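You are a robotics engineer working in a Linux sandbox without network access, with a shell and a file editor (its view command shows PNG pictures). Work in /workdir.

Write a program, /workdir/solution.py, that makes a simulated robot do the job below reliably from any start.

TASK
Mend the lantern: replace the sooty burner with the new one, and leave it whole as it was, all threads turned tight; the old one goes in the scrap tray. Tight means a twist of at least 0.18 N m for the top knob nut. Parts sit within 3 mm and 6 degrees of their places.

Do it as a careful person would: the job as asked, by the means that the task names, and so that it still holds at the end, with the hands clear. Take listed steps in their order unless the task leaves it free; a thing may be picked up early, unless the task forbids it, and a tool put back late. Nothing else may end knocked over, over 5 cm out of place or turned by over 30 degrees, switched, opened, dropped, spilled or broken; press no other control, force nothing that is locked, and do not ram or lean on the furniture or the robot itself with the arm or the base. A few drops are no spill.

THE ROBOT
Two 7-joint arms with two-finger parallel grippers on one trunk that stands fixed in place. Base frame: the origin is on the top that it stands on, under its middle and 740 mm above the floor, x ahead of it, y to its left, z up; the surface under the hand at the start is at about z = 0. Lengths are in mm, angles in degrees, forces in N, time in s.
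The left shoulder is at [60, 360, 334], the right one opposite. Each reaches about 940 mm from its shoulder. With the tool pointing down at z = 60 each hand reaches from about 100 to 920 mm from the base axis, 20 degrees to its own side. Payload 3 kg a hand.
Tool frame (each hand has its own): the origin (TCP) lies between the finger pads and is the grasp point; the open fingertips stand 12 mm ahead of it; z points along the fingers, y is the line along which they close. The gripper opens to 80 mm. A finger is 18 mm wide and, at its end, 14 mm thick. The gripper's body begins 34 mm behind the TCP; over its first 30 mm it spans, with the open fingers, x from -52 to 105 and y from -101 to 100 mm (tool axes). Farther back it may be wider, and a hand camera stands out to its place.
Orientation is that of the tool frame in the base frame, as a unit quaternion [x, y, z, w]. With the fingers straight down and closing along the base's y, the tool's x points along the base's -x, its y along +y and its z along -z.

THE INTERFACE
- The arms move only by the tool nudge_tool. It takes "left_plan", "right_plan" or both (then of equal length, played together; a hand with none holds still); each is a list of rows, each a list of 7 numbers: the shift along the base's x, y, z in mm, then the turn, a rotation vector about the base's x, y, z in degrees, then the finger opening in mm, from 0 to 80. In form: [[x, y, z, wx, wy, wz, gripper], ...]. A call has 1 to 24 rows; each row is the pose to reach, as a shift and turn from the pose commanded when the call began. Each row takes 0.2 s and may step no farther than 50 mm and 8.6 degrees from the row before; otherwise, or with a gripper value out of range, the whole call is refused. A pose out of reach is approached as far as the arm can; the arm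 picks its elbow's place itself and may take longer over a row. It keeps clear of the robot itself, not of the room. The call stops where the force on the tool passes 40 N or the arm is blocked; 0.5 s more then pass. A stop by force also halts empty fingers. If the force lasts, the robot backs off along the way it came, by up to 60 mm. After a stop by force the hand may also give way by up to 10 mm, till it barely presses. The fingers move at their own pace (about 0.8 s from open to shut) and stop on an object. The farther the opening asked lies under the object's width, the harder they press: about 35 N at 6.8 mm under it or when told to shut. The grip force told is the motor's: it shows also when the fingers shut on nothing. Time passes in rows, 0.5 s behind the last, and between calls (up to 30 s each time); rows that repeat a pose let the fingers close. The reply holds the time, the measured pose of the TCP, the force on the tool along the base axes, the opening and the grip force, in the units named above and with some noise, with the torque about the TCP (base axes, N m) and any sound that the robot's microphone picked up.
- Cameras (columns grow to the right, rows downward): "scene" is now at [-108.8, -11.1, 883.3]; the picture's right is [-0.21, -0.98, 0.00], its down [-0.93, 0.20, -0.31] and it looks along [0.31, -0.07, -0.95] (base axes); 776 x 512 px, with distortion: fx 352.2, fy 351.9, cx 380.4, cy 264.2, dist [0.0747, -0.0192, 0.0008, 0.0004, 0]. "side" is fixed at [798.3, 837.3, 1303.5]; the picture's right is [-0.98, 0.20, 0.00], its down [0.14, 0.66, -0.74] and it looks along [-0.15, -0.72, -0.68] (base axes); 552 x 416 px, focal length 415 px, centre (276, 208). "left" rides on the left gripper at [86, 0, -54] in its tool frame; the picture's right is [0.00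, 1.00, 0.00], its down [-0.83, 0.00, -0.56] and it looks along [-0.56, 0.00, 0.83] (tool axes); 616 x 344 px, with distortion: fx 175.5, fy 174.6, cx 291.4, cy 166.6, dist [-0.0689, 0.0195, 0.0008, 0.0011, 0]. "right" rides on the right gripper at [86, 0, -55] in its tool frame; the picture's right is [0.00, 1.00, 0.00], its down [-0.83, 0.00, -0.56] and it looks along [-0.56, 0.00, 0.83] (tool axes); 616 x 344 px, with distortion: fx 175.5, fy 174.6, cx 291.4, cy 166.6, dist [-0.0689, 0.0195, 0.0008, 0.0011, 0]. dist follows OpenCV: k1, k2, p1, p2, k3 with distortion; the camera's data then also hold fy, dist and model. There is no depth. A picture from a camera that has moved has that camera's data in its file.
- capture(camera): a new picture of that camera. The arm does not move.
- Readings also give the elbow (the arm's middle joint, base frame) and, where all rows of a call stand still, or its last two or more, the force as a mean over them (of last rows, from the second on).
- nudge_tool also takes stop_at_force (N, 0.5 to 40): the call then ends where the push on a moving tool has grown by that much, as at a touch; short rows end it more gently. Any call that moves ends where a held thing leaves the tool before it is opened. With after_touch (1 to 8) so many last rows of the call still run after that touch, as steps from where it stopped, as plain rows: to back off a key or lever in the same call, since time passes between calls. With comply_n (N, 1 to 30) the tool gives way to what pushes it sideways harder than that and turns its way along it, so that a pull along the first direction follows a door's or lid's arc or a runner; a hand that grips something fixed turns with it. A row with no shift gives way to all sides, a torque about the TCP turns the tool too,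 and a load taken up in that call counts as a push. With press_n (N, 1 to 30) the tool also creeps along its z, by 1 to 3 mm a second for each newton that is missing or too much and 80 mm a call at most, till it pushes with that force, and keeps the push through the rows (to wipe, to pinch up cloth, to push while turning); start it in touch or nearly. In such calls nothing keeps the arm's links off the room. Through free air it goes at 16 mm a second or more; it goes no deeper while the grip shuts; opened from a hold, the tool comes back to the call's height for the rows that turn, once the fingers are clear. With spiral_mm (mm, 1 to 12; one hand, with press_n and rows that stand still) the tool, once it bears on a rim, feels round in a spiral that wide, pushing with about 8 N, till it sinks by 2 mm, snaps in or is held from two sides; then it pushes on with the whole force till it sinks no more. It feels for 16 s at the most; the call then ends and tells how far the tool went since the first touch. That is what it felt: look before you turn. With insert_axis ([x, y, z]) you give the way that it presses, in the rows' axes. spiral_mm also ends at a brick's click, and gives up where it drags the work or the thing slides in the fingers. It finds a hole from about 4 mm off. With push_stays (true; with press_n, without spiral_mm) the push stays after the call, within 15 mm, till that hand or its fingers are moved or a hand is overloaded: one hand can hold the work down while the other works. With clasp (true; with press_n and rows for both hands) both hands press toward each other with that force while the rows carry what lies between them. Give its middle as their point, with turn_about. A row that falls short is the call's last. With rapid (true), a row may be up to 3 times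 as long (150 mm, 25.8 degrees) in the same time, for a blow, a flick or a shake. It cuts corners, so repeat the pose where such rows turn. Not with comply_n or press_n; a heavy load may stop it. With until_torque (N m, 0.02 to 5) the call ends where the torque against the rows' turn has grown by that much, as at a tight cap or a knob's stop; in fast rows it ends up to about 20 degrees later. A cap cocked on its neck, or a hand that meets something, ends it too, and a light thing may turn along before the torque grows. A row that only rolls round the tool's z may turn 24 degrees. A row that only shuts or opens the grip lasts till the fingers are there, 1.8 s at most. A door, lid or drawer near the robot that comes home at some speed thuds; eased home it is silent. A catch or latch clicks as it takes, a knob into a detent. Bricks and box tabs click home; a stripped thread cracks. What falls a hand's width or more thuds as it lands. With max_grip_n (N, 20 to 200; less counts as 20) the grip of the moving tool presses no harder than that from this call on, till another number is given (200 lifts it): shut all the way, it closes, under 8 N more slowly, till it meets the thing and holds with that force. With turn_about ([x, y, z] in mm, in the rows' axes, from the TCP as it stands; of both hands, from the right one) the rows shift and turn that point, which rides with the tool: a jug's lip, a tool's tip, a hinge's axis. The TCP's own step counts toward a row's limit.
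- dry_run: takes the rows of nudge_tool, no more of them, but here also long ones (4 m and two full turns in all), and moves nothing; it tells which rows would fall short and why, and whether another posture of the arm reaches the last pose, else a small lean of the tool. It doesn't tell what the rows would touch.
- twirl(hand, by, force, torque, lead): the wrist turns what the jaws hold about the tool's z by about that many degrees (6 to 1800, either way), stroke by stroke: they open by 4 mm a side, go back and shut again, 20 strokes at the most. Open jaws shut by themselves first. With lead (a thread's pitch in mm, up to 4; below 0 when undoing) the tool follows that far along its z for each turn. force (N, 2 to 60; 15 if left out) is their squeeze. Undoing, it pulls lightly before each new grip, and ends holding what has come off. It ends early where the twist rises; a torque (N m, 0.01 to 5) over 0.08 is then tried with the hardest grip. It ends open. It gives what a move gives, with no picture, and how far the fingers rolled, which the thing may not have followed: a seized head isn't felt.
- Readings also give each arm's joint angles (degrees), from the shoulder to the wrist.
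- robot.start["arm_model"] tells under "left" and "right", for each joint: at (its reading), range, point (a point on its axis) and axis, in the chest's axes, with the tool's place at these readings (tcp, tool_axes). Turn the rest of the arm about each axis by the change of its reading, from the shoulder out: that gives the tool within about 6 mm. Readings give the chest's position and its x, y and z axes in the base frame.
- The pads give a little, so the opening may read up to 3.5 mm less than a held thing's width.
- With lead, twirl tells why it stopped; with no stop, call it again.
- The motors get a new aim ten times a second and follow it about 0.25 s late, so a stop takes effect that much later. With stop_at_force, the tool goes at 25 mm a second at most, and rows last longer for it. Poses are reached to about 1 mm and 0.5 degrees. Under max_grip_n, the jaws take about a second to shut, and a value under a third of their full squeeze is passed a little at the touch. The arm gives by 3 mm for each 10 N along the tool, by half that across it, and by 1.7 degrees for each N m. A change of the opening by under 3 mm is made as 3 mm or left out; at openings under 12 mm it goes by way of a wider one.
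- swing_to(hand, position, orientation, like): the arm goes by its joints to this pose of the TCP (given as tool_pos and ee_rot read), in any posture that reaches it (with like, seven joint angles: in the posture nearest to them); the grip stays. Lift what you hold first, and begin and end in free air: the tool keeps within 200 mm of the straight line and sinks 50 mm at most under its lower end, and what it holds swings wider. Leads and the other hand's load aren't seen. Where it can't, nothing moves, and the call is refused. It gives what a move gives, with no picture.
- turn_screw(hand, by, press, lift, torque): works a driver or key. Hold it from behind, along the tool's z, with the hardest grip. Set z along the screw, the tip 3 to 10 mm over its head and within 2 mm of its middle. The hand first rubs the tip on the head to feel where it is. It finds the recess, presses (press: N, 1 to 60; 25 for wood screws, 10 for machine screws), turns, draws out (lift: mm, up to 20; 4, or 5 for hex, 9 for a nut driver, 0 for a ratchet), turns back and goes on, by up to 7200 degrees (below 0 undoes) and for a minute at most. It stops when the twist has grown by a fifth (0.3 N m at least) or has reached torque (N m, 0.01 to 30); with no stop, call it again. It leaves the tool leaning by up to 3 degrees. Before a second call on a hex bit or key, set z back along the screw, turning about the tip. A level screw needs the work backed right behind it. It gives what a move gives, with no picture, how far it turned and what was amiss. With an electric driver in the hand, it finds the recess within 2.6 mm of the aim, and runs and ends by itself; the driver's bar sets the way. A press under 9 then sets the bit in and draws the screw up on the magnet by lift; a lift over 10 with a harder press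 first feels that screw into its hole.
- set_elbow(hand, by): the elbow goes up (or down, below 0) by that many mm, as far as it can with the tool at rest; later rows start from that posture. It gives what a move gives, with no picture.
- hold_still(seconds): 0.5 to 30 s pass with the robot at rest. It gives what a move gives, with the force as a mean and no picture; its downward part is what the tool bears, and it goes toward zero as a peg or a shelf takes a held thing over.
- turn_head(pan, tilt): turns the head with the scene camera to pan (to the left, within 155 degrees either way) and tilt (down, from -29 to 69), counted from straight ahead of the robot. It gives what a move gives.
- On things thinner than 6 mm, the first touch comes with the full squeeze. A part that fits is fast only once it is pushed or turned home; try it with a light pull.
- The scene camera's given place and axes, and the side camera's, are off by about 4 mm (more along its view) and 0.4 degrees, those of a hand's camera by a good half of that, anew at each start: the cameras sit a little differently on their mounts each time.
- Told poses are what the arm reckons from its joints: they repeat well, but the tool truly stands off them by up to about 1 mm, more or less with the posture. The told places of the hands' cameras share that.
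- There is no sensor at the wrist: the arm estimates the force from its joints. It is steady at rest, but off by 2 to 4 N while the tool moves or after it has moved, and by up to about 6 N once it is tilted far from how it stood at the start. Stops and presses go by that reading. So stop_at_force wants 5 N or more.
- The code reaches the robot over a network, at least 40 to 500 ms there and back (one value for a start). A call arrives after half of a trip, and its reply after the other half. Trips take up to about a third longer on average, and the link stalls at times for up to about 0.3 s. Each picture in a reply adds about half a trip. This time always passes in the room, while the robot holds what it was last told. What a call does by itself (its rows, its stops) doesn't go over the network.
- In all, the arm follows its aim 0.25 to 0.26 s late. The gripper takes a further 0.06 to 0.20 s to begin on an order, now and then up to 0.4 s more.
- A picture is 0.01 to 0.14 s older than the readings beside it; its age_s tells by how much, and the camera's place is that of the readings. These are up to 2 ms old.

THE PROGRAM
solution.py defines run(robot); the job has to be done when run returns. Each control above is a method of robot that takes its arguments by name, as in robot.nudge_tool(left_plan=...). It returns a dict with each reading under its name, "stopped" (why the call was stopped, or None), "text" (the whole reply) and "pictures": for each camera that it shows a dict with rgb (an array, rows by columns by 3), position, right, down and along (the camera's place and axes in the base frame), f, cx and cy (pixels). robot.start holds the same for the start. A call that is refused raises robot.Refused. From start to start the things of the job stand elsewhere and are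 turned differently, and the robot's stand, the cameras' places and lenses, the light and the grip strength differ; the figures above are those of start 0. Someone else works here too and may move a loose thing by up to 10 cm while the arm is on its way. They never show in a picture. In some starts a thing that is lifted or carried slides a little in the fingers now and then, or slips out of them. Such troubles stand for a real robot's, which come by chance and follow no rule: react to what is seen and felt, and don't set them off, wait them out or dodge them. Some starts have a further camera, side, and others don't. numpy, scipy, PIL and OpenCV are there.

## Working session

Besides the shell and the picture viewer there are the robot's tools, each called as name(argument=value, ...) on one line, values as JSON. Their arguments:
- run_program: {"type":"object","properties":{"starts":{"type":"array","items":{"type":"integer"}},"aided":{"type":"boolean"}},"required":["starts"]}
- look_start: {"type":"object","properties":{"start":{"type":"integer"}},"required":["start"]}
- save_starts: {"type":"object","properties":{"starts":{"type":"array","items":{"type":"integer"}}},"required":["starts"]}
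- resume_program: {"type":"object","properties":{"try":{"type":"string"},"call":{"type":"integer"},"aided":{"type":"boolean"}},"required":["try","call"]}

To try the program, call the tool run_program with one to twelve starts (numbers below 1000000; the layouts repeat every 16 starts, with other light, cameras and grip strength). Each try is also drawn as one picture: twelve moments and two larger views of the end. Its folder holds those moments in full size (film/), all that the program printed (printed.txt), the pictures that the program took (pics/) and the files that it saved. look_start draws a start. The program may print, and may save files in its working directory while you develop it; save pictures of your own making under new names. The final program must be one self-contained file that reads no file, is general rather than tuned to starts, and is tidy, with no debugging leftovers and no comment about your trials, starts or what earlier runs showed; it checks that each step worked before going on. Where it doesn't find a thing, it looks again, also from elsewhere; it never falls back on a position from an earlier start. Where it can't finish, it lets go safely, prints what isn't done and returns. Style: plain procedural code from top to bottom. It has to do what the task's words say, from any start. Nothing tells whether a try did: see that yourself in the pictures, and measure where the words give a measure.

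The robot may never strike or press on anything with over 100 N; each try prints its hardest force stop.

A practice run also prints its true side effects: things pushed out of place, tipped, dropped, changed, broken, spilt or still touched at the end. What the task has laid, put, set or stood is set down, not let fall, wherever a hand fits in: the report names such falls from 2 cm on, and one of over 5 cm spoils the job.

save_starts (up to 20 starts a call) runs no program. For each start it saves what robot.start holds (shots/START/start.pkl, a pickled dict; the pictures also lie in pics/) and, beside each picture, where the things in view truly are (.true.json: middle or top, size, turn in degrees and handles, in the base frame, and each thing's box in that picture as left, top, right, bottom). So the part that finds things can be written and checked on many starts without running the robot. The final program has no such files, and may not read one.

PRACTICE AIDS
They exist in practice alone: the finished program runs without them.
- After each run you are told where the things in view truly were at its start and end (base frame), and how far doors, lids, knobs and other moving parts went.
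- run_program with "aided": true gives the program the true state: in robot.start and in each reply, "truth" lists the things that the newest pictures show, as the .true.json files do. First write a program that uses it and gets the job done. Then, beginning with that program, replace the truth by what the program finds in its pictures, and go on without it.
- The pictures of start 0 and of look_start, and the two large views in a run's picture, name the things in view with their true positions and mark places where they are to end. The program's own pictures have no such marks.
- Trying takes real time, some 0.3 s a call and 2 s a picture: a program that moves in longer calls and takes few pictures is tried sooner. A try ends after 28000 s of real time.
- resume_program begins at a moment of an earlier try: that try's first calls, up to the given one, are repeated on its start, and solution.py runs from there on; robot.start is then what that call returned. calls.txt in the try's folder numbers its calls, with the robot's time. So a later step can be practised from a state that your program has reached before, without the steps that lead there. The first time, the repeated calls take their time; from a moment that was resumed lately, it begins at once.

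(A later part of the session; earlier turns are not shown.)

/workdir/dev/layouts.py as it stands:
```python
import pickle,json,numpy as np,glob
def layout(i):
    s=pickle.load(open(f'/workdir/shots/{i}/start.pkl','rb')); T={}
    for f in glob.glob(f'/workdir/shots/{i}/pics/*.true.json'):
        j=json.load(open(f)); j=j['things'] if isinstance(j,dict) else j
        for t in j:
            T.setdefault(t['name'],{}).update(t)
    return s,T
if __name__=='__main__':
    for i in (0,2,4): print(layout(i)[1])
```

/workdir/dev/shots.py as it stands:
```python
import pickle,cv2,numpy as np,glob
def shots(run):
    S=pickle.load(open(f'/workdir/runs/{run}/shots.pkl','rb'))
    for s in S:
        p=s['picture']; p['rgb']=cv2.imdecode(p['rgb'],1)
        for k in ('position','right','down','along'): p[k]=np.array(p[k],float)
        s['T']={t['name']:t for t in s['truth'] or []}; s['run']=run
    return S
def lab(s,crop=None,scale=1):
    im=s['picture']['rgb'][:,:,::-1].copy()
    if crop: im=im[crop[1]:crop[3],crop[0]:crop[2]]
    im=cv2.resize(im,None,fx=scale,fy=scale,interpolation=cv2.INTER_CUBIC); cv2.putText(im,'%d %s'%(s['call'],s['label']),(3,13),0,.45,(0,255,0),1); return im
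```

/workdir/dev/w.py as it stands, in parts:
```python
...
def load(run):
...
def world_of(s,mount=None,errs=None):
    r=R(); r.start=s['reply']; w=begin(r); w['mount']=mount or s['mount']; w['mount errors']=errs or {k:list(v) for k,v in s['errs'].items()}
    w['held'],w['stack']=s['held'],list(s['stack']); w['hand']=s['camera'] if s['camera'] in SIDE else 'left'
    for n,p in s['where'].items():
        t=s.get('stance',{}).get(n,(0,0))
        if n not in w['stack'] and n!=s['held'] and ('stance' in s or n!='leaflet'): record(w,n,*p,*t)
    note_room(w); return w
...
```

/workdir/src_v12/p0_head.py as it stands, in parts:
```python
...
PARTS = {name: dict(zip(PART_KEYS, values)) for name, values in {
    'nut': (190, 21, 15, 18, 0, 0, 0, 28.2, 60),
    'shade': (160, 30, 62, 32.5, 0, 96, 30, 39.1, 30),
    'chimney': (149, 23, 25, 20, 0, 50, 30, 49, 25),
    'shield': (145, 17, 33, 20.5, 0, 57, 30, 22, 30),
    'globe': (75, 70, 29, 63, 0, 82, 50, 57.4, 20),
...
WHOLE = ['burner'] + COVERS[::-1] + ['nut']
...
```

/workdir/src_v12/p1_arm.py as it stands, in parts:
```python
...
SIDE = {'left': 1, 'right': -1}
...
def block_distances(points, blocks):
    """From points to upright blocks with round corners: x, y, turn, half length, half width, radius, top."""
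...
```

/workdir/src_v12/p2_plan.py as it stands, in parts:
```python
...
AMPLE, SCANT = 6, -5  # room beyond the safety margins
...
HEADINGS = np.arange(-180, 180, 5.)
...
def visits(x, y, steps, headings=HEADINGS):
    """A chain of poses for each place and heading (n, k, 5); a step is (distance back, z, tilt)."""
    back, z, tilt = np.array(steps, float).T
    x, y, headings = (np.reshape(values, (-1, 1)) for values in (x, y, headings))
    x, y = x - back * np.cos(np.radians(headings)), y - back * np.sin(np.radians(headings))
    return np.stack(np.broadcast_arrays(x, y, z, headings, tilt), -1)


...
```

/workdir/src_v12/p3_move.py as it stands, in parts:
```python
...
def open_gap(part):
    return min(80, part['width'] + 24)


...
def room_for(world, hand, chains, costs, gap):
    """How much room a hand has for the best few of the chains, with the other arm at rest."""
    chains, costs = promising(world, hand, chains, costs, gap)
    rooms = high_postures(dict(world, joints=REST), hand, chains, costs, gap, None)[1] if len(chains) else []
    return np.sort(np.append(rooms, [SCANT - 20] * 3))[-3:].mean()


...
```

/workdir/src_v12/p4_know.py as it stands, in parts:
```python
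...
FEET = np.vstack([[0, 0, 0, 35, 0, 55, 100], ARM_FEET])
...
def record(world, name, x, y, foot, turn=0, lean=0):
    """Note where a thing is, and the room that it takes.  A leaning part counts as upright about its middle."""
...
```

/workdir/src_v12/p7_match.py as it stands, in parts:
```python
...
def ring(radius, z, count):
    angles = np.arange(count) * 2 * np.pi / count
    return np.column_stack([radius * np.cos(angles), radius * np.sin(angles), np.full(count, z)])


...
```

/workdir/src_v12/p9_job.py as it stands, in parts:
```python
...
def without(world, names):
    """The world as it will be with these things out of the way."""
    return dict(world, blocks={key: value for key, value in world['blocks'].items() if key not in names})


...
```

```bash
cd /workdir; nproc; cat dev/mock.py; echo ------; cat dev/mock2.py; echo ------; cat dev/aided.py; ls dev/*.py | wc -l
```

```text
2
import sys,io,contextlib,time
exec(open('/workdir/dev/sol_mock.py').read())
from layouts import layout
exec(open('/workdir/dev/why.py').read())
def SAVE(*a): pass
class Mock:
    class Refused(Exception): pass
    def __init__(s,i,seed=0):
        st,T=layout(i); s.T=T; s.q={h:np.array(st[h+'_joint angles'],float) for h in SIDE}; s.t=0; s.gap=dict.fromkeys(SIDE,80.); s.held=None
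        s.rng=r=np.random.default_rng(seed+100*i); j=lambda a:r.uniform(-a,a,2) if seed else 0
        s.L=np.array(T['hire lantern tank']['centre'][:2])+j(20); s.P={n:np.array([*s.L,p['seat']],float) for n,p in PARTS.items()}
        b=T['burner']['centre']; s.P['burner']=np.array([*(b[:2]+np.zeros(2)+j(0)),b[2]-12.]); s.thread=2190.; s.tz=0
        f=T['lantern leaflet']; f['centre']=[*(np.array(f['centre'][:2])+j(15)),133]
        s.aim={h:s.fk(h) for h in SIDE}; s.worst=(99,''); s.swings=0; s.start=dict(s.reply(),pictures={'scene':None})
    def fk(s,h):
        A,O=link_frames(h,s.q[h][None]); return O[0,8],A[0,8]
    def truth(s):
        out=[{'name':'hire lantern tank','centre':[*s.L,99],'yaw':0,'tilt':0,'foot_top_z':[0,198]}]+[s.T[n] for n in ('scrap tray','lantern leaflet','spare part stand') if n in s.T]
        for n,p in s.P.items(): out.append({'name':TRUE[n],'centre':[p[0],p[1],p[2]+PARTS[n]['height']/2],'yaw':0,'tilt':0,'foot_top_z':[p[2],p[2]+PARTS[n]['height']]})
        return out
    def reply(s,stopped=None):
        r={'time_s':s.t,'stopped':stopped,'text':'','truth':s.truth(),'pictures':{}}
        for h in SIDE:
            p,A=s.fk(h); r.update({h+'_tool_pos':p,h+'_ee_rot':Rotation.from_matrix(A).as_quat(),h+'_joint angles':s.q[h].copy(),h+'_finger_gap':s.gap[h],h+'_wrist_force':[0,0,0],h+'_torque':[0,0,s.tz]})
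        return r
    def capture(s,camera): s.t+=.5; return s.reply()
    def hold_still(s,seconds): s.t+=seconds; return s.reply()
    def dry_run(s,**k): s.t+=.3; return {'text':'ok'}
    def check(s,h):
        w=dict(LOG['world'],joints=s.q)
        if w['blocks']:
            v=slack(w,h,s.q[h][None],s.gap[h])[0]
            if v<s.worst[0] and s.t>25: s.worst=(round(v),why(w,h,s.q[h],s.gap[h]).split()[0],LOG['calls'])
    def swing_to(s,hand,position,orientation,like):
        s.swings+=1
        for q in np.linspace(s.q[hand],like,15)[1:]: s.q[hand]=q; s.check(hand)
        s.aim[hand]=s.fk(hand); s.t+=3.5
        if s.held: s.P[s.held]=s.fk(hand)[0]+s.off
        return s.reply()
    def support(s,n,xy):
        d=np.linalg.norm(xy-s.L)
        if d<10: return (196 if n=='nut' else PARTS[n]['seat']) if d<1.5 else 198
        t=s.T['scrap tray']; return 4 if np.linalg.norm(xy-t.get('top',t.get('centre'))[:2])<30 else 0
    def nudge_tool(s,left_plan=None,right_plan=None,**k):
        h='left' if left_plan else 'right'; rows=np.array(left_plan or right_plan); assert 1<=len(rows)<=24
        if 'spiral_mm' in k:
            d=s.L-s.P[s.held][:2]; p=s.aim[h][0]+[*d,0]; p[2]=PARTS[s.held]['seat']-s.off[2]; A=s.aim[h][1]
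            pose=np.r_[p,np.degrees(np.arctan2([A[0,1],A[2,0]],[-A[1,1],-A[2,2]]))]
            s.q[h]=track(h,s.q[h][None],pose[None],12)[0][0]; s.aim[h]=(p,A); s.P[s.held]=p+s.off; s.t+=5; return s.reply('sank')
        p0,A0=s.aim[h]; last=np.zeros(7); s.t+=.8
        for row in rows:
            d=row-last; last=row; assert np.linalg.norm(d[:3])<=50,d
            assert np.linalg.norm(d[3:6])<=8.6 or (np.linalg.norm(d[3:5])<.5 and abs(d[5])<=24 and np.linalg.norm(d[:3])<.5),d
            s.t+=max(.2,np.linalg.norm(d[:3])/25 if 'stop_at_force' in k else 0)
            p=p0+row[:3]; A=Rotation.from_rotvec(row[3:6],degrees=True).as_matrix()@A0; stop=None
            on=s.held=='nut' and s.thread>0 and np.linalg.norm(s.P['nut'][:2]-s.L)<2
            if s.held and not on and ('stop_at_force' in k or s.held=='nut') and d[2]<0:
                z=s.support(s.held,(p+s.off)[:2])-s.off[2]
                if p[2]<z-(1 if 'stop_at_force' in k else 0): p[2]=z; stop='force' if 'stop_at_force' in k else None
            pose=np.r_[p,np.degrees(np.arctan2([A[0,1],A[2,0]],[-A[1,1],-A[2,2]]))]
            if s.held=='nut' and np.linalg.norm(s.P['nut'][:2]-s.L)<2 and s.P['nut'][2]<196.6:
                s.thread=max(0,s.thread-d[5]); s.tz=float(np.clip((s.thread-2155)*.01,0,.6)) if d[5]<0 else 0
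                if s.tz>k.get('until_torque',9): stop='torque'
            s.q[h]=track(h,s.q[h][None],pose[None],6)[0][0]; s.aim[h]=(p,A); s.check(h)
            if s.held: s.P[s.held]=p+s.off if not on else np.array([*s.L,196-s.thread/365])
            if s.held and row[6]>s.gap[h]:
                if not on: s.P[s.held][2]=s.support(s.held,s.P[s.held][:2])
                s.held=None; s.tz=0
            if not s.held:
                s.gap[h]=row[6]
                for n,c in s.P.items():
                    if np.linalg.norm(c[:2]-p[:2])<8 and abs(p[2]-c[2]-PARTS[n]['grip'])<(14 if n=='burner' else 3) and row[6]<PARTS[n]['width']: s.held=n; s.gap[h]=PARTS[n]['width']; s.off=c-p
            if stop: return s.reply(stop)
        return s.reply()
if __name__=='__main__':
    seed=int(sys.argv[1])
    for i in map(int,sys.argv[2:]):
        m=Mock(i,seed); buf=io.StringIO(); t0=time.time()
        with contextlib.redirect_stdout(buf): run(m)
        txt=buf.getvalue(); open(f'/tmp/mock{i}.txt','w').write(txt)
        bad=[l for l in txt.split('\n') if 'Not done' in l or 'Error' in l or 'Stopped' in l]; lastop=[l for l in txt.split('\n') if l.startswith('>')][-1]
        print(i,'t',round(m.t),'calls',LOG['calls'],'swings',m.swings,'rests',txt.count('> rest'),'worst',m.worst,'setbacks',txt.count('SETBACK'),'twist',round(m.thread),'cpu',round(time.time()-t0),bad,lastop if bad else '',flush=True)
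------
"""mock with crowding: after the scrap, parked parts are shoved next to others"""
src=open('/workdir/dev/mock.py').read(); a,b=src.split("if __name__=='__main__':")
exec(a)
_scrap=scrap
def scrap(world,name):
    _scrap(world,name); m=world['robot'].robot; r=m.rng
    for n in r.choice(WHOLE,3,replace=False):
        for k in range(200):
            a=r.uniform(0,6.28); p=m.P[n]+[*(r.uniform(50,100)*np.array([np.cos(a),np.sin(a)])),0]
            B=np.vstack([v for key,v in world['blocks'].items() if key!=n]+[FEET])
            if block_distances(p[None]*[1,1,0],B).min()>PARTS[n]['radius']+12 and p[0]>0:
                m.P[n]=p; record(world,str(n),*p); print('MOVED',n,p); break
exec("if 1:"+b.replace("'setbacks',","'room',txt.count('> pick_anyhow')-txt.count('> relay'),'setbacks',"))
------

# ================================================================ development only: truth in place of vision
TRUE = {'nut': 'top knob nut', 'shade': 'lantern shade', 'chimney': 'slotted chimney', 'shield': 'heat shield', 'globe': 'lantern globe',
        'mantle': 'gauze mantle', 'sooty burner': 'sooty burner', 'burner': 'burner', 'lantern': 'hire lantern tank', 'tray': 'scrap tray',
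        'leaflet': 'lantern leaflet', 'stand': 'spare part stand'}
def truth_of(reply): return {t['name']: t for t in reply.get('truth', [])}
def note_mounts(world): pass
def view_of(world, camera, picture): return {'T': truth_of(world['robot'].start), 'place': np.zeros(3)}
def look(world, camera):
    T = truth_of(world['robot'].capture(camera=camera))
    if world['held'] and camera == world['hand']:
        t = T[TRUE[world['held']]]; world['offset'] = np.array([*t['centre'][:2], t['foot_top_z'][0]]) - tool(world, camera)[0]
    return {'T': T, 'place': np.zeros(3)}
def spot(view, pieces, centre, reach, stances):
    t = view['T'][TRUE[pieces[0][0]]]
    return None, float(np.linalg.norm(np.array(t['centre'][:2]) - centre[:2]) < reach and abs(t['foot_top_z'][0] - pieces[0][1]) < 4)
def sight(world, view, name, centre, reach, fallen=False):
    t = view['T'].get(TRUE[name])
    if t is None: return False
    c = np.array(t.get('centre', t.get('top'))); lean = t.get('tilt', 0) if name in PARTS else 0
    if np.linalg.norm(c[:2] - centre[:2]) > reach or (lean > 45 and not fallen): return False
    record(world, name, c[0], c[1], c[2] - PARTS[name]['height'] / 2 if name in PARTS else 0, t['yaw'], lean); return True
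def best_fit(world, view, name, centre, reach, loose=False):
    t = view['T'][TRUE[name]]; c = np.array(t.get('centre', t.get('top')))
    return np.array([c[0], c[1], c[2] - PARTS[name]['height'] / 2 if name in PARTS else 0, t['yaw'], 0]), float(np.linalg.norm(c[:2] - centre[:2]) < reach)
def note_table(world, views):
    x, y = (g.ravel() for g in np.mgrid[40:591:20, -400:left_end(world) - 90:20]); a = np.radians(world['stance']['leaflet'][0]); c = world['where']['leaflet']
    uv = lambda x, y: ((x - c[0]) * np.cos(a) + (y - c[1]) * np.sin(a), (y - c[1]) * np.cos(a) - (x - c[0]) * np.sin(a))
    (u, v), (u0, v0) = uv(x, y), uv(-108, -11); s = (55 - v0) / (v - v0); hidden = (v > 0) & (np.abs(u0 + s * (u - u0)) < 235) & (883 * (1 - s) < 300)
    world['table'] = np.column_stack([x, y])[(x + .63 * (y - left_end(world)) < 362) & ~hidden]
120
```

```bash
cd /workdir; sed -n 1,191p src/p1_arm.py | cut -c1-200
```

```text
# ---------------------------------------------------------------- the arms

SIDE = {'left': 1, 'right': -1}
OTHER = {'left': 'right', 'right': 'left'}
LOWEST = np.array([-164, -99, -164, 6, -164, -33, -209.])
HIGHEST = np.array([164, 99, 164, 174, 164, 179, 119.])
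# The joints and the TCP of the upright right arm, from its shoulder.
POINTS = np.array([[0, 0, 0], [0, 0, 0], [0, 0, 316], [82.5, 0, 316], [0, 0, 700], [0, 0, 700],
                   [-88, 0, 807], [-88, 0, 907.]])
# Its shape as capsules: link, the two ends, radius.  Link 8 is the hand, counted from the TCP.
CAPSULES = [
    (0, (0, 0, -290), (0, 0, -200), 62), (0, (-90, 0, -285), (-45, 0, -285), 62),
    (1, (0, 0, -170), (0, -20, -90), 60), (1, (0, -40, -50), (0, -75, 0), 58),
    (2, (0, 75, 0), (0, -20, 0), 58), (2, (0, 45, 45), (0, 20, 90), 58), (2, (0, 10, 140), (0, 0, 190), 58),
    (3, (10, 10, 250), (82, 60, 316), 55), (4, (82, 0, 316), (82, -60, 316), 53),
    (4, (45, -35, 350), (10, -10, 385), 55), (5, (0, 0, 440), (0, 10, 490), 57),
    (5, (0, 55, 530), (0, 92, 655), 38), (5, (0, 82, 700), (0, 40, 700), 50),
    (6, (0, -5, 700), (-45, 0, 695), 47), (6, (-88, 0, 665), (-88, 0, 735), 46),
    (7, (-88, 0, 775), (-88, 0, 775), 46), (8, (0, -75, -124), (0, 75, -124), 22),
    (8, (0, -72, -72), (0, 72, -72), 32), (8, (0, -82, -52), (0, 82, -52), 20),
    (8, (-38, -40, -58), (-38, 40, -58), 17), (8, (45, 0, -88), (45, 0, -88), 14),
    (8, (89, 0, -66), (89, 0, -66), 23)]
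FINGER = np.array([[0, 7, 2, 11], [0, 13, -14, 12], [0, 20, -28, 13.]])
SWIVELS = np.array([1, 18, -18, 36, -36, 54, -54, 72, -72, 90, -90.])
# Resting postures that keep the shoulder housings and the forearms away from the work.
REST = {'left': np.array([-80, -4, 98, 42, 0, 40, -20.]), 'right': np.array([-112, 12, 107, 48, 0, 42, -20.])}


def capsule_balls(a, b, radius):
    a, b = np.array(a, float), np.array(b, float)
    count = 1 + int(np.ceil(np.linalg.norm(b - a) / (1.2 * radius)))
    return np.column_stack([np.linspace(a, b, count), np.full(count, radius)])


BALL_LINK = np.concatenate([[c[0]] * len(capsule_balls(*c[1:])) for c in CAPSULES])
BALLS = np.vstack([capsule_balls(*c[1:]) for c in CAPSULES])
# The head's mast with its foot and bracket, and the space behind it, which the arms stay out of.
MAST = np.vstack([capsule_balls((-5, 0, 100), (-145, 0, 850), 22), capsule_balls((0, 0, 0), (0, 0, 45), 52),
                  capsule_balls((-90, 0, 90), (58, 0, 90), 27), capsule_balls((-150, 0, 100), (-290, 0, 850), 60)])
COLUMNS = np.vstack([capsule_balls((60, y, 50), (60, y, 334), 75) for y in (360, -360)])


def wrapped(angle):
    return (np.asarray(angle) + 180) % 360 - 180


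def tool_axes(pose):
    """The tool's x, y and z axes as the columns of a matrix."""
    heading, tilt = np.radians(pose[..., 3]), np.radians(pose[..., 4])
    ch, sh, ct, st = np.cos(heading), np.sin(heading), np.cos(tilt), np.sin(tilt)
    return np.stack([np.stack([ch * ct, sh, ch * st], -1), np.stack([sh * ct, -ch, sh * st], -1),
                     np.stack([st, 0 * st, -ct], -1)], -2)


def link_frames(hand, q):
    """For n postures: the axes (n, 9, 3, 3) and origins (n, 9, 3) of the base, the links and the TCP."""
    axes = np.tile(np.eye(3), (len(q), 9, 1, 1))
    origins = np.tile([60., 360 * SIDE[hand], 334], (len(q), 9, 1))
    for i in range(8):
        axes[:, i + 1] = axes[:, i]
        origins[:, i + 1] = origins[:, i] + axes[:, i] @ (POINTS[i] - POINTS[max(i - 1, 0)])
        if i < 7:
            angle = np.radians(q[:, i:i + 1]) * (1 if i % 2 else -SIDE[hand])
            a, b = (2, 0) if i % 2 else (0, 1)
            axes[:, i + 1, :, a] = np.cos(angle) * axes[:, i, :, a] + np.sin(angle) * axes[:, i, :, b]
            axes[:, i + 1, :, b] = np.cos(angle) * axes[:, i, :, b] - np.sin(angle) * axes[:, i, :, a]
    return axes, origins


def arm_balls(hand, q, gap=80):
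    """Balls that cover the arm: centres (n, b, 3), radii and links."""
    axes, origins = link_frames(hand, q)
    finger = FINGER + [0, gap / 2, 0, 0]
    balls = np.vstack([BALLS, finger, finger * [1, -1, 1, 1]])
    link = np.concatenate([BALL_LINK, [8] * 6])
    local = (balls[:, :3] - np.vstack([POINTS[:1], POINTS[:7], POINTS[:1]])[link]) * [1, -SIDE[hand], 1]
    centres = [origins[:, k, None] + local[link == k] @ axes[:, k].transpose(0, 2, 1) for k in range(9)]
    return np.concatenate(centres, 1), balls[:, 3], link


def track(hand, q, poses, rounds=2):
    """Move the postures to the poses by the least joint motion, as the arm does.

    Also gives a slack that is small where the arm falls short or comes near a singular posture.
    """
    goal = tool_axes(poses)
    for _ in range(rounds):
        axes, origins = link_frames(hand, q)
        spin = np.stack([axes[:, i + 1, :, 1] if i % 2 else -SIDE[hand] * axes[:, i + 1, :, 2] for i in range(7)], 1)
        jacobian = np.concatenate([np.cross(spin, origins[:, 8:] - origins[:, 1:8]), 300 * spin], 2)
        error = np.hstack([poses[:, :3] - origins[:, 8], 150 * np.cross(axes[:, 8], goal, axis=1).sum(2)])
        square = jacobian.transpose(0, 2, 1) @ jacobian + 30 * np.eye(6)
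        step = np.degrees(jacobian @ np.linalg.solve(square, error[..., None]))[..., 0]
        q = q + step * np.minimum(1, 20 / (np.abs(step).max(1, keepdims=True) + 1e-9))
    return q, np.minimum(60 - 20 * np.abs(error).max(1), np.sqrt(np.linalg.eigvalsh(square)[:, 0]) - 55)


def postures(hand, poses):
    """For each pose a posture for each swivel of the elbow, in one stack (poses x swivels, 7)."""
    poses = np.repeat(poses, len(SWIVELS), 0)
    goal, signs = tool_axes(poses), np.array([-SIDE[hand], 1, -SIDE[hand]])
    wrist = poses[:, :3] - 207 * goal[:, :, 2] - [60, 360 * SIDE[hand], 334]
    way = wrist / np.linalg.norm(wrist, axis=1, keepdims=True)
    span = np.clip(np.linalg.norm(wrist, axis=1) - 50, 230, 690)
    bend = np.degrees(np.arccos((span ** 2 - 326.6 ** 2 - 392.8 ** 2) / (2 * 326.6 * 392.8)))
    slope = np.degrees(np.arccos((span ** 2 + 326.6 ** 2 - 392.8 ** 2) / (2 * 326.6 * span)))
    upper = np.column_stack([np.arctan2(way[:, 1], way[:, 0]), np.radians(75.4 - slope) - np.arcsin(way[:, 2])])
    swivel = Rotation.from_rotvec(way * np.resize(SWIVELS, len(poses))[:, None], degrees=True)
    shoulder = (swivel * Rotation.from_euler('ZY', upper)).as_euler('ZYZ', degrees=True) * signs
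    mirrored = wrapped(shoulder * [1, -1, 1] + [180, 0, 180])
    nearer = np.abs(mirrored).sum(1, keepdims=True) < np.abs(shoulder).sum(1, keepdims=True)
    q = np.column_stack([np.where(nearer, mirrored, shoulder), bend + 26.8, np.zeros((len(poses), 3))])
    remaining = link_frames(hand, q)[0][:, 4].transpose(0, 2, 1) @ goal
    q[:, 4:] = Rotation.from_matrix(remaining).as_euler('ZYZ', degrees=True) * signs
    middle = (LOWEST + HIGHEST) / 2
    return wrapped(track(hand, q, poses, 12)[0] - middle) + middle


def distances(a, b):
    """Between all points of a (..., i, 3) and of b (..., j, 3)."""
    square = (a ** 2).sum(-1)[..., None] + (b ** 2).sum(-1)[..., None, :] - 2 * a @ np.swapaxes(b, -1, -2)
    return np.sqrt(np.maximum(square, 0))


def corner_distance(a, b):
    """From the quadrant in which a and b are both below zero; negative inside."""
    return np.sqrt(np.maximum(a, 0) ** 2 + np.maximum(b, 0) ** 2) + np.minimum(np.maximum(a, b), 0)


def block_distances(points, blocks):
    """From points to upright blocks with round corners: x, y, turn, half length, half width, radius, top."""
    x, y, turn, length, width, radius, top = np.asarray(blocks, np.float32).reshape(-1, 7).T
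    points = points.astype(np.float32)
    dx, dy, c, s = points[..., :1] - x, points[..., 1:2] - y, np.cos(np.radians(turn)), np.sin(np.radians(turn))
    beside = corner_distance(np.abs(dx * c + dy * s) - length, np.abs(dy * c - dx * s) - width) - radius
    return corner_distance(beside, points[..., 2:] - top)


def slack(world, hand, q, gap=80, load=None):
    """How much room each posture has beyond the safety margins.

    load is the radius of a held part and how far it hangs under the TCP.
    """
    centres, radii, link = arm_balls(hand, q, gap)
    outer, inner, in_hand = link >= 3, link <= 2, link == 8
    tcp = link_frames(hand, q)[1][:, 8]
    other, other_radii, _ = arm_balls(OTHER[hand], world['joints'][OTHER[hand]][None])
    fixed = np.vstack([np.column_stack([other[0], other_radii + 24]), MAST + [0, 0, 0, 18]]).astype(np.float32)
    room = [(distances(centres[:, outer].astype(np.float32), fixed[:, :3]) - fixed[:, 3]).min(2) - radii[outer],
            (distances(centres[:, link >= 6], centres[:, inner]) - radii[inner]).min(2) - radii[link >= 6] - 24,
            np.minimum(q - LOWEST, HIGHEST - q) - 5]
    blocks = np.vstack(list(world['blocks'].values()))
    handled = np.hypot(tcp[:, :1] - blocks[:, 0], tcp[:, 1:2] - blocks[:, 1]) < 12
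    apart = block_distances(centres[:, outer], blocks) - (radii + np.where(in_hand, 5, 14))[outer, None]
    room.append(np.where(handled[:, None] & in_hand[outer, None], 99, apart).min(2))
    arm = outer & ~in_hand
    room.append(centres[:, arm, 2] - radii[arm] - 14)
    room += [780 - np.abs(centres[:, outer, 1]) - radii[outer], centres[:, outer, 0] - radii[outer] + 330]
    if load:
        grown = blocks + [0, 0, 0, 0, 0, load[0], 0]
        room.append(np.where(handled, 99, block_distances(tcp - [0, 0, load[1]], grown) - 5))
        room.append(distances(tcp - [0, 0, load[1] / 2], fixed[:, :3]) - fixed[:, 3] - load[0] + 8)
    return np.hstack(room).min(1)


def between(a, b, mm=45, degrees=7.5):
    """The poses from a (left out) to b in even steps; a and b may be stacks of poses."""
    change = np.abs(b - a)
    steps = max(np.linalg.norm(change[..., :3], axis=-1).max() / mm,
                np.linalg.norm(change[..., 3:], axis=-1).max() / degrees, 1)
    return np.linspace(a, b, int(np.ceil(steps)) + 1)[1:]


def follow(world, hand, q, paths, gap=80, load=None):
    """Play n paths (n, k, 5) from the postures q: the last postures and the least slack on the way."""
    q, least = q.copy(), np.full(len(q), 99.)
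    for k in range(1, paths.shape[1]):
        alive = np.flatnonzero(least > -12)
        if len(alive) == 0 or np.allclose(paths[alive, k - 1], paths[alive, k]):
            continue
        for poses in between(paths[alive, k - 1], paths[alive, k], 45, 12):
            keep = least[alive] > -12
            now = alive[keep]
            if len(now):
                moved, ease = track(hand, q[now], poses[keep], 3)
                smooth = 2 * (32 - np.abs(moved - q[now]).max(1))
                least[now] = np.minimum.reduce([least[now], ease, smooth, slack(world, hand, moved, gap, load)])
                q[now] = moved
    return q, least
```

```bash
cd /workdir; cat dev/w.py; cat dev/hooks.py | cut -c1-260; ls -d runs/04[1-4]* | wc -l; cd dev; python3 - <<'P'
from w import *
S=load('043_start613') if __import__('os').path.exists('../runs/043_start613') else load('044_start615')
print([s['label'] for s in S])
P
```

```text
"""rebuild world + views from the shots of a logged run"""
import sys,glob,pickle,os,time
sys.path.insert(0,'/workdir/dev')
from shots import *
for f in sorted(glob.glob('/workdir/src/p*.py')): exec(open(f).read())
np.set_printoptions(precision=1,suppress=True,linewidth=200)
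TRUE={'nut':'top knob nut','shade':'lantern shade','chimney':'slotted chimney','shield':'heat shield','globe':'lantern globe','mantle':'gauze mantle','sooty burner':'sooty burner','burner':'burner','lantern':'hire lantern tank','tray':'scrap tray','leaflet':'lantern leaflet','stand':'spare part stand'}
def true_place(s,name):
    t=s['T'].get(TRUE[name])
    if t is None: return None
    c=np.array(t.get('centre',t.get('top')),float); a=np.radians(t['yaw'])
    return np.array([*(c[:2]-(name=='lantern')*np.array([np.cos(a),np.sin(a)])),c[2]-PARTS[name]['height']/2 if name in PARTS else 0])
class R: pass
CACHE={}
def load(run):
    S=shots(run); fn='/tmp/mount_%s.pkl'%run
    if os.path.exists(fn): mount,errs=pickle.load(open(fn,'rb'))
    else:
        mount,errs={}, {'left':[],'right':[]}
        for s in S:
            h=s['camera']
            if h in SIDE and h not in mount:
                p=s['picture']; tcp,axes=tool({'reply':s['reply']},h); mount[h]=((p['position']-tcp)@axes,axes.T@np.column_stack([p[k] for k in ('right','down','along')]))
        for s in S:
            if s['camera'] in SIDE and s['held'] is None and len(errs[s['camera']])<7: view_of(world_of(s,mount,errs),s['camera'],s['picture'])
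        pickle.dump((mount,errs),open(fn,'wb'))
    for s in S: s['mount'],s['errs']=mount,errs
    return S
def world_of(s,mount=None,errs=None):
    r=R(); r.start=s['reply']; w=begin(r); w['mount']=mount or s['mount']; w['mount errors']=errs or {k:list(v) for k,v in s['errs'].items()}
    w['held'],w['stack']=s['held'],list(s['stack']); w['hand']=s['camera'] if s['camera'] in SIDE else 'left'
    for n,p in s['where'].items():
        t=s.get('stance',{}).get(n,(0,0))
        if n not in w['stack'] and n!=s['held'] and ('stance' in s or n!='leaflet'): record(w,n,*p,*t)
    note_room(w); return w
def draw(s,v,pieces,pose,im=None,col=(0,255,0),k=2):
    if im is None: im=cv2.resize(s['picture']['rgb'][:,:,::-1],None,fx=k,fy=k,interpolation=cv2.INTER_CUBIC); im=(im*(0.55+0.45*cv2.resize(v['free'],None,fx=k,fy=k))[...,None]).astype(np.uint8)
    e,f=model(v,pieces,np.array(pose,float))
    for p in project(v,pose[:3]+e[:,:3]): cv2.circle(im,tuple(((p+.5)*k).astype(int).tolist()),1,col,-1)
    for p in project(v,pose[:3]+f[:,:3]): cv2.circle(im,tuple(((p+.5)*k).astype(int).tolist()),1,(255,0,255),-1)
    return im
def crop(im,v,p,w,k=2,label=''):
    c=((project(v,np.array(p,float)[None])[0]+.5)*k).astype(int); im=cv2.copyMakeBorder(im,w,w,w,w,0); c=np.clip(c,0,[im.shape[1]-2*w,im.shape[0]-2*w]); im=im[c[1]:c[1]+2*w,c[0]:c[0]+2*w].copy()
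    cv2.putText(im,label,(3,12),0,.42,(0,255,255),1); return im
def sheet(ims,n,fn):
    ims=ims+[ims[0]*0]*(-len(ims)%n); cv2.imwrite('/workdir/pics/'+fn,np.vstack([np.hstack(ims[i:i+n]) for i in range(0,len(ims),n)]))

# ================================================================ development only: logging
import pickle, time, sys, traceback
np.set_printoptions(precision=1, suppress=True, linewidth=200)
LOG = {'shots': [], 'truth': {}, 'calls': 0}
def SAVE(world, camera, label, reply):
    picture = dict(reply['pictures'][camera]); picture['rgb'] = cv2.imencode('.png', picture['rgb'])[1]
    LOG['shots'].append({'label': label, 'camera': camera, 'picture': picture, 'truth': reply.get('truth'), 'call': LOG['calls'],
        'reply': {k: v for k, v in world['reply'].items() if k not in ('pictures', 'truth')}, 'held': world['held'], 'stack': list(world['stack']),
        'where': {k: v.copy() for k, v in world['where'].items() if k in world['blocks']}, 'stance': dict(world['stance'])})
class Logged:
    def __init__(self, robot): self.robot, self.start, self.Refused = robot, robot.start, robot.Refused
    def __getattr__(self, name):
        def call(**kw):
            LOG['calls'] += 1
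            try: r = getattr(self.robot, name)(**kw)
            except self.Refused as e:
                print('  #%d %s REFUSED %s' % (LOG['calls'], name, e), np.array(kw.get('position', 0)), np.round(kw.get('like', 0))); LOG['calls'] -= 1; raise
            if name == 'capture':
                LOG['T'] = {t['name']: t for t in r.get('truth') or []}
                if r['pictures']: SAVE(LOG['world'], kw['camera'], LOG['op'], r)
            h = kw.get('hand') or ('left' if 'left_plan' in kw else 'right' if 'right_plan' in kw else LOG.get('h', 'left')); LOG['h'] = h
            opts = {k: v for k, v in kw.items() if k in ('press_n', 'until_torque', 'spiral_mm') or (k, v) == ('stop_at_force', 12)}; opts = {k[:5]: v for k, v in opts.items()}
            if name == 'dry_run':
                if 'short' in r['text']: print('  #%d dry:' % LOG['calls'], r['text'][:200])
            elif 'time_s' in r and h + '_tool_pos' in r:
                A = Rotation.from_quat(r[h + '_ee_rot']).as_matrix(); hd, tl = np.degrees(np.arctan2([A[0, 1], A[2, 0]], [-A[1, 1], -A[2, 2]]))
                extra = ['touch' if 'as much as was asked' in l else l[:110] for l in r['text'].split('\n') if not l.startswith(('stops so far', 'left_', 'right_', 'chest', 'head', 'time_s', 'left joints', 'right joints', 'truth')) and l]
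                print('  #%d t%.0f %s %s n%d %s h%.0f t%.0f g%.1f F%s Tz%.2f q%s' % (LOG['calls'], r['time_s'], name[:5], h[0], len(kw.get(h + '_plan', [])), np.array(r[h + '_tool_pos']), hd, tl,
                      r[h + '_finger_gap'], np.round(r[h + '_wrist_force']).astype(int), r[h + '_torque'][2], np.round(r[h + '_joint angles']).astype(int)), opts or '', extra or '')
            st = [l for l in r.get('text', '').split('\n') if l.startswith('stops so far')]
            if st and st != LOG.get('stops'): print('      STOPS', st, r.get('stopped')); LOG['stops'] = st
            if LOG['op'].startswith(('finish', 'shift_l')): print('      END', [(t['name'][-5:], t['centre'], t['yaw'], t.get('tilt')) for t in r.get('truth') or [] if t['name'] in ('hire lantern tank', 'top knob nut')])
            for t in r.get('truth', []) or []:
                if t['name'] not in [*TRUE_ALL.values(), 'washing basket']: continue
                if t['name'] == 'scrap tray': t = dict(t, centre=[*t.get('centre', t.get('top'))[:2], 4], tilt=0)
                c = np.array(t.get('centre', t.get('top'))); old = LOG['truth'].get(t['name']); held = LOG['world']['held']
                if old is not None and (np.abs(c - old[0]).max() > 3.5 or abs(t.get('tilt', 0) - old[1]) > 2) and not (held and TRUE_NAMES[held] == t['name']):
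                    print('      TRUTH', t['name'], old[0], '->', c, 'tilt', t.get('tilt'), 'yaw', t['yaw']); old = None
                if old is None or (held and TRUE_NAMES[held] == t['name']): LOG['truth'][t['name']] = (c, t.get('tilt', 0))
            return r
        return call
TRUE_NAMES = {'nut': 'top knob nut', 'shade': 'lantern shade', 'chimney': 'slotted chimney', 'shield': 'heat shield', 'globe': 'lantern globe',
        'mantle': 'gauze mantle', 'sooty burner': 'sooty burner', 'burner': 'burner'}
def traced(f):
    def g(world, *a, **k):
        LOG['op'] = ' '.join([f.__name__] + [str(x) for x in a if isinstance(x, (str, int))]); print('>', LOG['op']); return f(world, *a, **k)
    return g
for _n in ('take', 'park', 'thread', 'scrap', 'relay', 'reserve', 'unscrew', 'seat_nut', 'screw_on', 'rest', 'survey', 'search', 'find_loose', 'pick_fallen', 'inspect', 'pick_anyhow', 'finish', 'shift_lantern', 'let_go_safely'): globals()[_n] = traced(globals(
TRUE_ALL = dict(TRUE_NAMES, lantern='hire lantern tank', tray='scrap tray', leaflet='lantern leaflet', stand='spare part stand')
_spot, _sight, _look, _settle = spot, sight, look, settle
def settle(*a, **k):
    r = _settle(*a, **k); LOG['score'] = r[1]; return r
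def spot(*a, **k):
    r = _spot(*a, **k); LOG['score'] = r[1]; return r
def true_place(name):
    t = LOG.get('T', {}).get(TRUE_ALL[name])
    if t is None: return None
    c = np.array(t.get('centre', t.get('top')), float); a = np.radians(t['yaw'])
    return np.array([*(c[:2] - (name == 'lantern') * np.array([np.cos(a), np.sin(a)])), c[2] - PARTS[name]['height'] / 2 if name in PARTS else 0])
def sight(world, view, name, centre, reach, fallen=False):
    r = _sight(world, view, name, centre, reach, fallen); p = true_place(name)
    print('    SIGHT', view.get('camera'), name, 'reach', reach, 'F' * bool(fallen), 'ok' if r else 'NO', '%.2f' % LOG.get('score', 1), *([world['where'][name], np.array(world['stance'][name], float)] if r else []),
          *(['err', world['where'][name] - p] if r and p is not None else ['true', p]), 'T', (LOG.get('T', {}).get(TRUE_ALL[name]) or {}).get('tilt')); return r
_fit = best_fit
def best_fit(world, view, name, centre, reach, loose=False):
    r = _fit(world, view, name, centre, reach, loose); LOG['score'] = r[1]
    if sys._getframe(1).f_code.co_name == 'search': print('    FIT', view.get('camera'), name, '%.2f' % r[1], r[0], 'true', true_place(name))
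    return r
def look(world, camera):
    v = _look(world, camera)
    if world['held'] and camera == world['hand']:
        p = true_place(world['held']); o = world['offset']
        print('    HELD', world['held'], o, '%.2f' % LOG.get('score', 1), *(['err', o + v['tcp'] - p] if p is not None and o is not None and 'tcp' in v else []))
    return v
_inspect = inspect
def inspect(world, name):
    _inspect(world, name); p = true_place(name); t = LOG.get('T', {}).get(TRUE_ALL[name]) or {}
    print('    INSPECT', name, world['where'][name], np.array(world['stance'][name], float), 'err', None if p is None else world['where'][name] - p, 'T', t.get('tilt'), t.get('yaw'))
_release = release
def release(world):
    v = _release(world); T = {t['name']: t['yaw'] for t in world['reply'].get('truth') or []}
    print('twist %.2f' % v, 'tank', T.get('hire lantern tank'), 'rel', wrapped(T.get('hire lantern tank', 0) - T.get('top knob nut', 0))); return v
_next = next_step
def next_step(world):
    try: _next(world)
    except Missed as m: print('SETBACK', repr(m)); raise
_begin, _run = begin, run
def begin(robot):
    LOG['world'] = _begin(robot); return LOG['world']
def run(robot):
    import contextlib
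    LOG.update(shots=[], truth={}, calls=0, op='', T={t['name']: t for t in robot.start.get('truth') or []}); t0 = time.process_time()
    with open('log.txt', 'w', buffering=1) as f, contextlib.redirect_stdout(f if type(robot).__name__ != 'Mock' else sys.stdout):
        try: _run(Logged(robot))
        except Exception as e: traceback.print_exc(file=sys.stdout); print('CRASH', repr(e)[:80])
    print('cpu', round(time.process_time() - t0), ' | '.join(l.strip()[:70] for l in open('log.txt') if l.startswith(('SETBACK', 'Not done', 'CRASH', 'Stopped', 'The l'))).replace('SETBACK ', '').replace(' arm found no clear way', '')[:330], 'twist', round(LOG
    pickle.dump(LOG['shots'], open('shots.pkl', 'wb'))
44
['rest left', 'rest left', 'pick_anyhow burner', 'park burner', 'unscrew 87', 'park nut', 'take shade', 'park shade', 'take chimney', 'park chimney', 'take shield', 'park shield', 'take globe', 'park globe', 'take mantle', 'park mantle', 'take sooty burner', 'scrap sooty burner', 'scrap sooty burner', 'take burner', 'thread burner', 'take mantle', 'thread mantle', 'take globe', 'thread globe', 'take shield', 'thread shield', 'take chimney', 'thread chimney', 'take shade', 'find_loose shade', 'inspect shade', 'inspect shade', 'take shade', 'thread shade', 'take nut', 'seat_nut 87', 'finish']
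```

```bash
cd /workdir/dev; cat > mc0.py <<'P'
from w import *
out=[]
for d in sorted(glob.glob('../runs/04[134]_start*'))+sorted(glob.glob('../runs/039_start*')):
    try: S=shots(os.path.basename(d))
    except Exception as e: print(d,e); continue
    seen=set()
    for s in S:
        n=s['label'][5:]
        if s['label'].startswith('take') and n not in s['stack'] and n not in seen and 'stance' in s:
            seen.add(n); out.append((os.path.basename(d),n,{k:s[k] for k in ('reply','held','stack','where','stance','camera')}))
pickle.dump(out,open('/tmp/snap.pkl','wb')); print(len(out))
P
python3 mc0.py; cat > mc1.py <<'P'
from w import *
from collections import Counter
snap=pickle.load(open('/tmp/snap.pkl','rb')); mode=sys.argv[1]; r=np.random.default_rng(1); N=int(sys.argv[2])
def best(w,name,grips,enough=0):
    x,y,_=w['where'][name]; low=without(w,['stand']); b=-99
    for back,tilt,grip,gap in grips:
        src=visits(x,y,[(back,grip+60,tilt),(back,grip,tilt)])
        for h in SIDE:
            b=max(b,room_for(low,h,src,0*HEADINGS,gap))
            if b>enough: return b
    return b
C=Counter(); bad=[]; t0=time.time()
for it in range(N):
    run,name,s=snap[r.integers(len(snap))]; w=world_of(dict(s,mount={},errs={})); part=PARTS[name]
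    B=np.vstack([v for k,v in w['blocks'].items() if k!=name]+[FEET])
    while 1:
        a=r.uniform(0,6.28); u=np.array([np.cos(a),np.sin(a),0])
        if mode=='move': p=w['where'][name]+r.uniform(50,100)*u
        else: p=w['where'][name]+r.uniform()*(w['where']['lantern']-w['where'][name])+r.exponential(70)*u
        p[2]=0
        if block_distances(p[None],B).min()>part['radius']+(12 if mode=='move' else 0) and p[0]>0: break
    record(w,name,*p); grip,gap=(18,58) if 'burner' in name else (part['grip'],open_gap(part))
    old=best(w,name,[(part['back'],part['tilt'],part['grip'],open_gap(part))]+[(b,t,grip,gap) for b,t in ((2,44),(4,53),(2,25),(0,8),(0,-18))])
    C[name,'n']+=1
    if old<=SCANT: C[name,'bad']+=1; bad.append((run,name,s,p))
print(mode,'t',round(time.time()-t0),{n:(C[n,'bad'],C[n,'n']) for n in WHOLE}); pickle.dump(bad,open('/tmp/bad_%s.pkl'%mode,'wb'))
P
export OMP_NUM_THREADS=1; timeout 500 python3 mc1.py move 600 & timeout 500 python3 mc1.py drop 600; wait
```

```text
289
drop t 81 {'burner': (17, 96), 'mantle': (8, 91), 'globe': (0, 77), 'shield': (1, 86), 'chimney': (3, 89), 'shade': (0, 85), 'nut': (14, 76)}
move t 83 {'burner': (4, 101), 'mantle': (2, 91), 'globe': (6, 74), 'shield': (1, 87), 'chimney': (1, 73), 'shade': (0, 87), 'nut': (4, 87)}
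```

```bash
cd /workdir/dev; cat > mc2.py <<'P'
from w import *
exec(open('mc1.py').read().split('C=Counter()')[0].split('N=int(sys.argv[2])')[1])
for run,name,s,p in pickle.load(open('/tmp/bad_%s.pkl'%sys.argv[1],'rb')):
    w=world_of(dict(s,mount={},errs={})); part=PARTS[name]; record(w,name,*p); grip,gap=(18,58) if 'burner' in name else (part['grip'],open_gap(part))
    old=[(b,t,grip,gap) for b,t in ((2,44),(4,53),(2,25),(0,8),(0,-18))]
    more=[(0,t,part['grip'],part['width']+12) for t in (-35,-25,-8,0,16,35)]+[(4,t,max(part['grip'],g),part['width']+12) for t,g in ((44,0),(53,0),(61,26),(70,36))]
    tip=[(9,t,max(part['grip'],g),part['width']+12) for t,g in ((45,0),(55,22),(62,27))]
    a,b=best(w,name,more),best(w,name,tip)
    nb={o:best(without(w,[o]),name,old) for o in w['blocks'] if o!=name and (o in PARTS and o not in w['stack'][:-1] and o!='sooty burner') and np.linalg.norm(w['where'][o][:2]-p[:2])<250}
    print(run[-3:],name,p[:2].round(),'dL %d'%np.linalg.norm(p-w['where']['lantern']),'more %d tip %d'%(a,b),{o:round(v) for o,v in nb.items() if v>SCANT},flush=True)
P
export OMP_NUM_THREADS=1; timeout 550 python3 mc2.py move > /tmp/m.txt & timeout 550 python3 mc2.py drop >/tmp/d.txt; wait; cat /tmp/m.txt; echo; cat /tmp/d.txt
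```

```text
516 shield [ 126. -224.] dL 103 more -25 tip -25 {}
522 globe [ 634. -195.] dL 547 more -3 tip -16 {}
653 burner [144.  43.] dL 86 more -4 tip -25 {'globe': 1}
646 burner [  72. -105.] dL 95 more -25 tip -25 {}
522 globe [ 617. -190.] dL 530 more 2 tip 0 {}
522 mantle [ 83. -82.] dL 117 more -25 tip -4 {}
522 globe [ 639. -208.] dL 551 more -17 tip -16 {}
615 nut [339. -32.] dL 154 more 0 tip -4 {'shade': 6}
653 burner [133.   2.] dL 126 more -3 tip -25 {'mantle': -3, 'globe': 1}
522 globe [ 640. -205.] dL 553 more -17 tip -16 {}
650 globe [ 655. -148.] dL 572 more -16 tip -3 {}
538 nut [ 177. -183.] dL 91 more -25 tip -4 {'shade': 2}
628 nut [221. -67.] dL 154 more -10 tip -25 {'shade': -2}
628 nut [219. -37.] dL 167 more 0 tip -25 {'shade': 0}
512 chimney [ 82. -95.] dL 98 more -25 tip -25 {}
540 globe [205. 396.] dL 505 more -25 tip -25 {}
518 burner [108. -53.] dL 147 more -3 tip -3 {'globe': 2}
542 mantle [92. 60.] dL 200 more -3 tip -2 {}

630 burner [  89. -121.] dL 82 more 0 tip -25 {}
613 burner [ 94. -77.] dL 73 more -25 tip -25 {}
522 nut [ 183. -197.] dL 95 more 7 tip -25 {'shade': 5}
512 chimney [  15. -131.] dL 99 more -1 tip -3 {}
653 burner [163. 237.] dL 113 more -18 tip -3 {}
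647 burner [116. -14.] dL 105 more -25 tip -25 {}
615 mantle [124.  58.] dL 84 more -25 tip -25 {}
534 mantle [  33. -249.] dL 70 more -25 tip -25 {}
630 mantle [ 76. -76.] dL 126 more -25 tip -25 {}
540 nut [  44. -139.] dL 101 more -10 tip -25 {'shade': 1}
544 burner [ 208. -103.] dL 144 more 1 tip -1 {'nut': -2}
640 shield [100. -93.] dL 95 more -18 tip -25 {}
640 nut [ 186. -194.] dL 93 more -25 tip -25 {}
538 burner [ 98. -75.] dL 124 more -4 tip -25 {'mantle': -3}
534 nut [ 161. -205.] dL 79 more -3 tip -25 {'shade': 1}
548 mantle [117. -30.] dL 109 more -25 tip -25 {}
543 burner [108. -99.] dL 91 more -25 tip -25 {'globe': -1}
541 burner [140. 223.] dL 95 more -25 tip -25 {}
612 nut [128. -62.] dL 84 more -25 tip -25 {'shade': -4}
542 nut [ 214. -313.] dL 204 more 0 tip -2 {}
522 mantle [  49. -113.] dL 93 more -25 tip -25 {}
628 chimney [ 134. -198.] dL 83 more -4 tip -25 {'shield': -5}
519 nut [148. -14.] dL 79 more -25 tip -4 {}
516 nut [132. -66.] dL 82 more -25 tip -25 {'shade': -3}
512 burner [   1. -120.] dL 116 more -10 tip -11 {}
612 nut [ 168. -121.] dL 84 more -25 tip -25 {'shade': -4}
612 mantle [  92. -250.] dL 117 more -25 tip -25 {}
538 burner [119.  -7.] dL 194 more 1 tip 3 {'mantle': 2}
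640 nut [ 173. -174.] dL 83 more -25 tip -25 {}
518 burner [   8. -215.] dL 74 more -25 tip -2 {}
650 burner [  69. -109.] dL 92 more -25 tip -25 {}
615 nut [281. 143.] dL 123 more -25 tip -25 {'shade': 0}
522 burner [ 96. -76.] dL 122 more -25 tip -25 {'mantle': -3}
522 burner [  45. -120.] dL 89 more -2 tip -25 {}
522 burner [ 155. -116.] dL 107 more 0 tip -25 {'mantle': 1, 'shield': 7}
519 mantle [ 414. -246.] dL 356 more -25 tip -25 {'globe': -1}
612 chimney [111. -38.] dL 99 more -25 tip -25 {}
517 mantle [ 86. -73.] dL 75 more -25 tip -25 {}
516 nut [160. -80.] dL 92 more -25 tip -25 {'shade': 3}
628 burner [213. 237.] dL 393 more -2 tip -25 {}
613 nut [152. -78.] dL 99 more -25 tip -25 {'shade': 8}
538 burner [  55. -101.] dL 103 more -25 tip -25 {}
640 nut [108. -93.] dL 97 more -4 tip -3 {'shade': -3}
```

```bash
cd /workdir/dev; sed -n 1,45p ../src/p6_see.py | cut -c1-170; cat > mc3.py <<'P'
from w import *
exec(open('mc1.py').read().split('C=Counter()')[0].split('N=int(sys.argv[2])')[1])
from collections import Counter
C=Counter()
for run,name,s,p in pickle.load(open('/tmp/bad_%s.pkl'%sys.argv[1],'rb')):
    w=world_of(dict(s,mount={},errs={})); part=PARTS[name]; record(w,name,*p); grip,gap=(18,58) if 'burner' in name else (part['grip'],open_gap(part))
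    old=[(b,t,grip,gap) for b,t in ((2,44),(4,53),(2,25),(0,8),(0,-18))]
    more=[(b,t,max(part['grip'],g),part['width']+12) for b,t,g in ((-4,-30,0),(0,-5,0),(4,16,0),(6,35,0),(8,48,0),(8,60,26))]
    res={'more':best(w,name,more)}
    res['nb']=max([best(without(w,[o]),name,old+more) for o in w['blocks'] if o!=name and (o in PARTS and o not in w['stack'][:-1] and o!='sooty burner') and np.linalg.norm(w['where'][o][:2]-p[:2])<250],default=-25)
    L=w['where']['lantern'].copy(); B=np.vstack([v for k,v in w['blocks'].items() if k not in w['stack']+['lantern']]+[FEET])
    for d in (35,80):
        P=L+ring(d,0,12); P=P[(block_distances(P,B).min(1)>62)&(block_distances((P+L)/2,B).min(1)>58)&(P[:,0]>30)]; P=P[np.argsort(-np.linalg.norm(P-p,axis=1))][:3]; res[d]=-25
        for q in P:
            record(w,'lantern',*q); res[d]=max(res[d],best(w,name,old+more))
            if res[d]>0: break
    for k,v in res.items(): C[k]+=v>SCANT; C[k,0]+=v>0
    C['nb|35']+=max(res['nb'],res[35],res['more'])>SCANT; C['nb|80']+=max(res.values())>SCANT; C['nb|35',0]+=max(res['nb'],res[35],res['more'])>0; C['nb|80',0]+=max(res.values())>0; C['n']+=1
print({k:int(v) for k,v in C.items()})
P
export OMP_NUM_THREADS=1; timeout 550 python3 mc3.py move > /tmp/m.txt & timeout 550 python3 mc3.py drop >/tmp/d.txt; wait; cat /tmp/m.txt; echo; cat /tmp/d.txt
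```

```text
# ---------------------------------------------------------------- pictures

# Where a finger's dark pad meets its white body, counted from the pad's face: pairs of ends.
PAD_EDGES = np.array([[[8.6, 9, 9.6], [8.6, 9, -2.9]], [[7.6, 9, -4.4], [-8.4, 9, -4.4]]])
# The corners of a finger's tip and of its slanting shank.
FINGER_CORNERS = [[[x, y, z] for x in (-10, 9.5) for y in (0, 15) for z in (-5.5, 13)],
                  [[x, y, z] for x in (-10, 9.5) for y, z in ((8, -4), (16, -3), (29, -21), (29, -39), (7, -39))]]


def project(view, points):
    """The pixels (..., 2) at which points of the base frame appear; far outside for those behind the camera."""
    local = (np.asarray(points, np.float32) - view['place'].astype(np.float32)) @ view['axes'].astype(np.float32)
    depth = np.maximum(local[..., 2], 1e-3)
    x, y = np.clip(local[..., 0] / depth, -2.6, 2.6), np.clip(local[..., 1] / depth, -2.6, 2.6)
    k1, k2, p1, p2, k3 = view.get('dist', [0] * 5)
    square = x * x + y * y
    near = np.minimum(square, 5)
    scale = 1 + near * (k1 + near * (k2 + near * k3))
    right = x * scale + 2 * p1 * x * y + p2 * (square + 2 * x * x)
    down = y * scale + 2 * p2 * x * y + p1 * (square + 2 * y * y)
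    return np.stack([view['cx'] + view['f'] * right, view['cy'] + view.get('fy', view['f']) * down], -1)


def sample(image, pixels):
    """The image's values at the pixels; zero outside."""
    rows = pixels.reshape(-1, pixels.shape[-2], 2).astype(np.float32)
    values = [cv2.remap(image, rows[i:i + 30000], None, cv2.INTER_LINEAR) for i in range(0, len(rows), 30000)]
    return np.concatenate(values).reshape(pixels.shape[:-1] + image.shape[2:])


def grid(*axes):
    return np.stack(np.meshgrid(*axes, indexing='ij'), -1).reshape(-1, len(axes))


def climb(score, start, steps, rounds=7):
    """Raise the score from the start by trying ever finer steps in all its numbers; score takes a stack."""
    best = np.array(start, float)
    moves = grid(*[[-step, 0, step] if step else [0] for step in steps])
    for k in range(rounds):
        for _ in range(4):
            move = moves[np.argmax(score(best + moves * 0.6 ** k) - 1e-9 * np.abs(moves).sum(1))]
            best += move * 0.6 ** k
            if not move.any():
                break
    return best
{'more': 7, ('more', 0): 1, 'nb': 10, ('nb', 0): 7, 35: 12, (35, 0): 9, 80: 10, (80, 0): 6, 'nb|35': 12, 'nb|80': 12, ('nb|35', 0): 10, ('nb|80', 0): 10, 'n': 18}

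{'more': 15, ('more', 0): 5, 'nb': 27, ('nb', 0): 16, 35: 34, (35, 0): 20, 80: 30, (80, 0): 21, 'nb|35': 37, 'nb|80': 40, ('nb|35', 0): 26, ('nb|80', 0): 31, 'n': 43}
```

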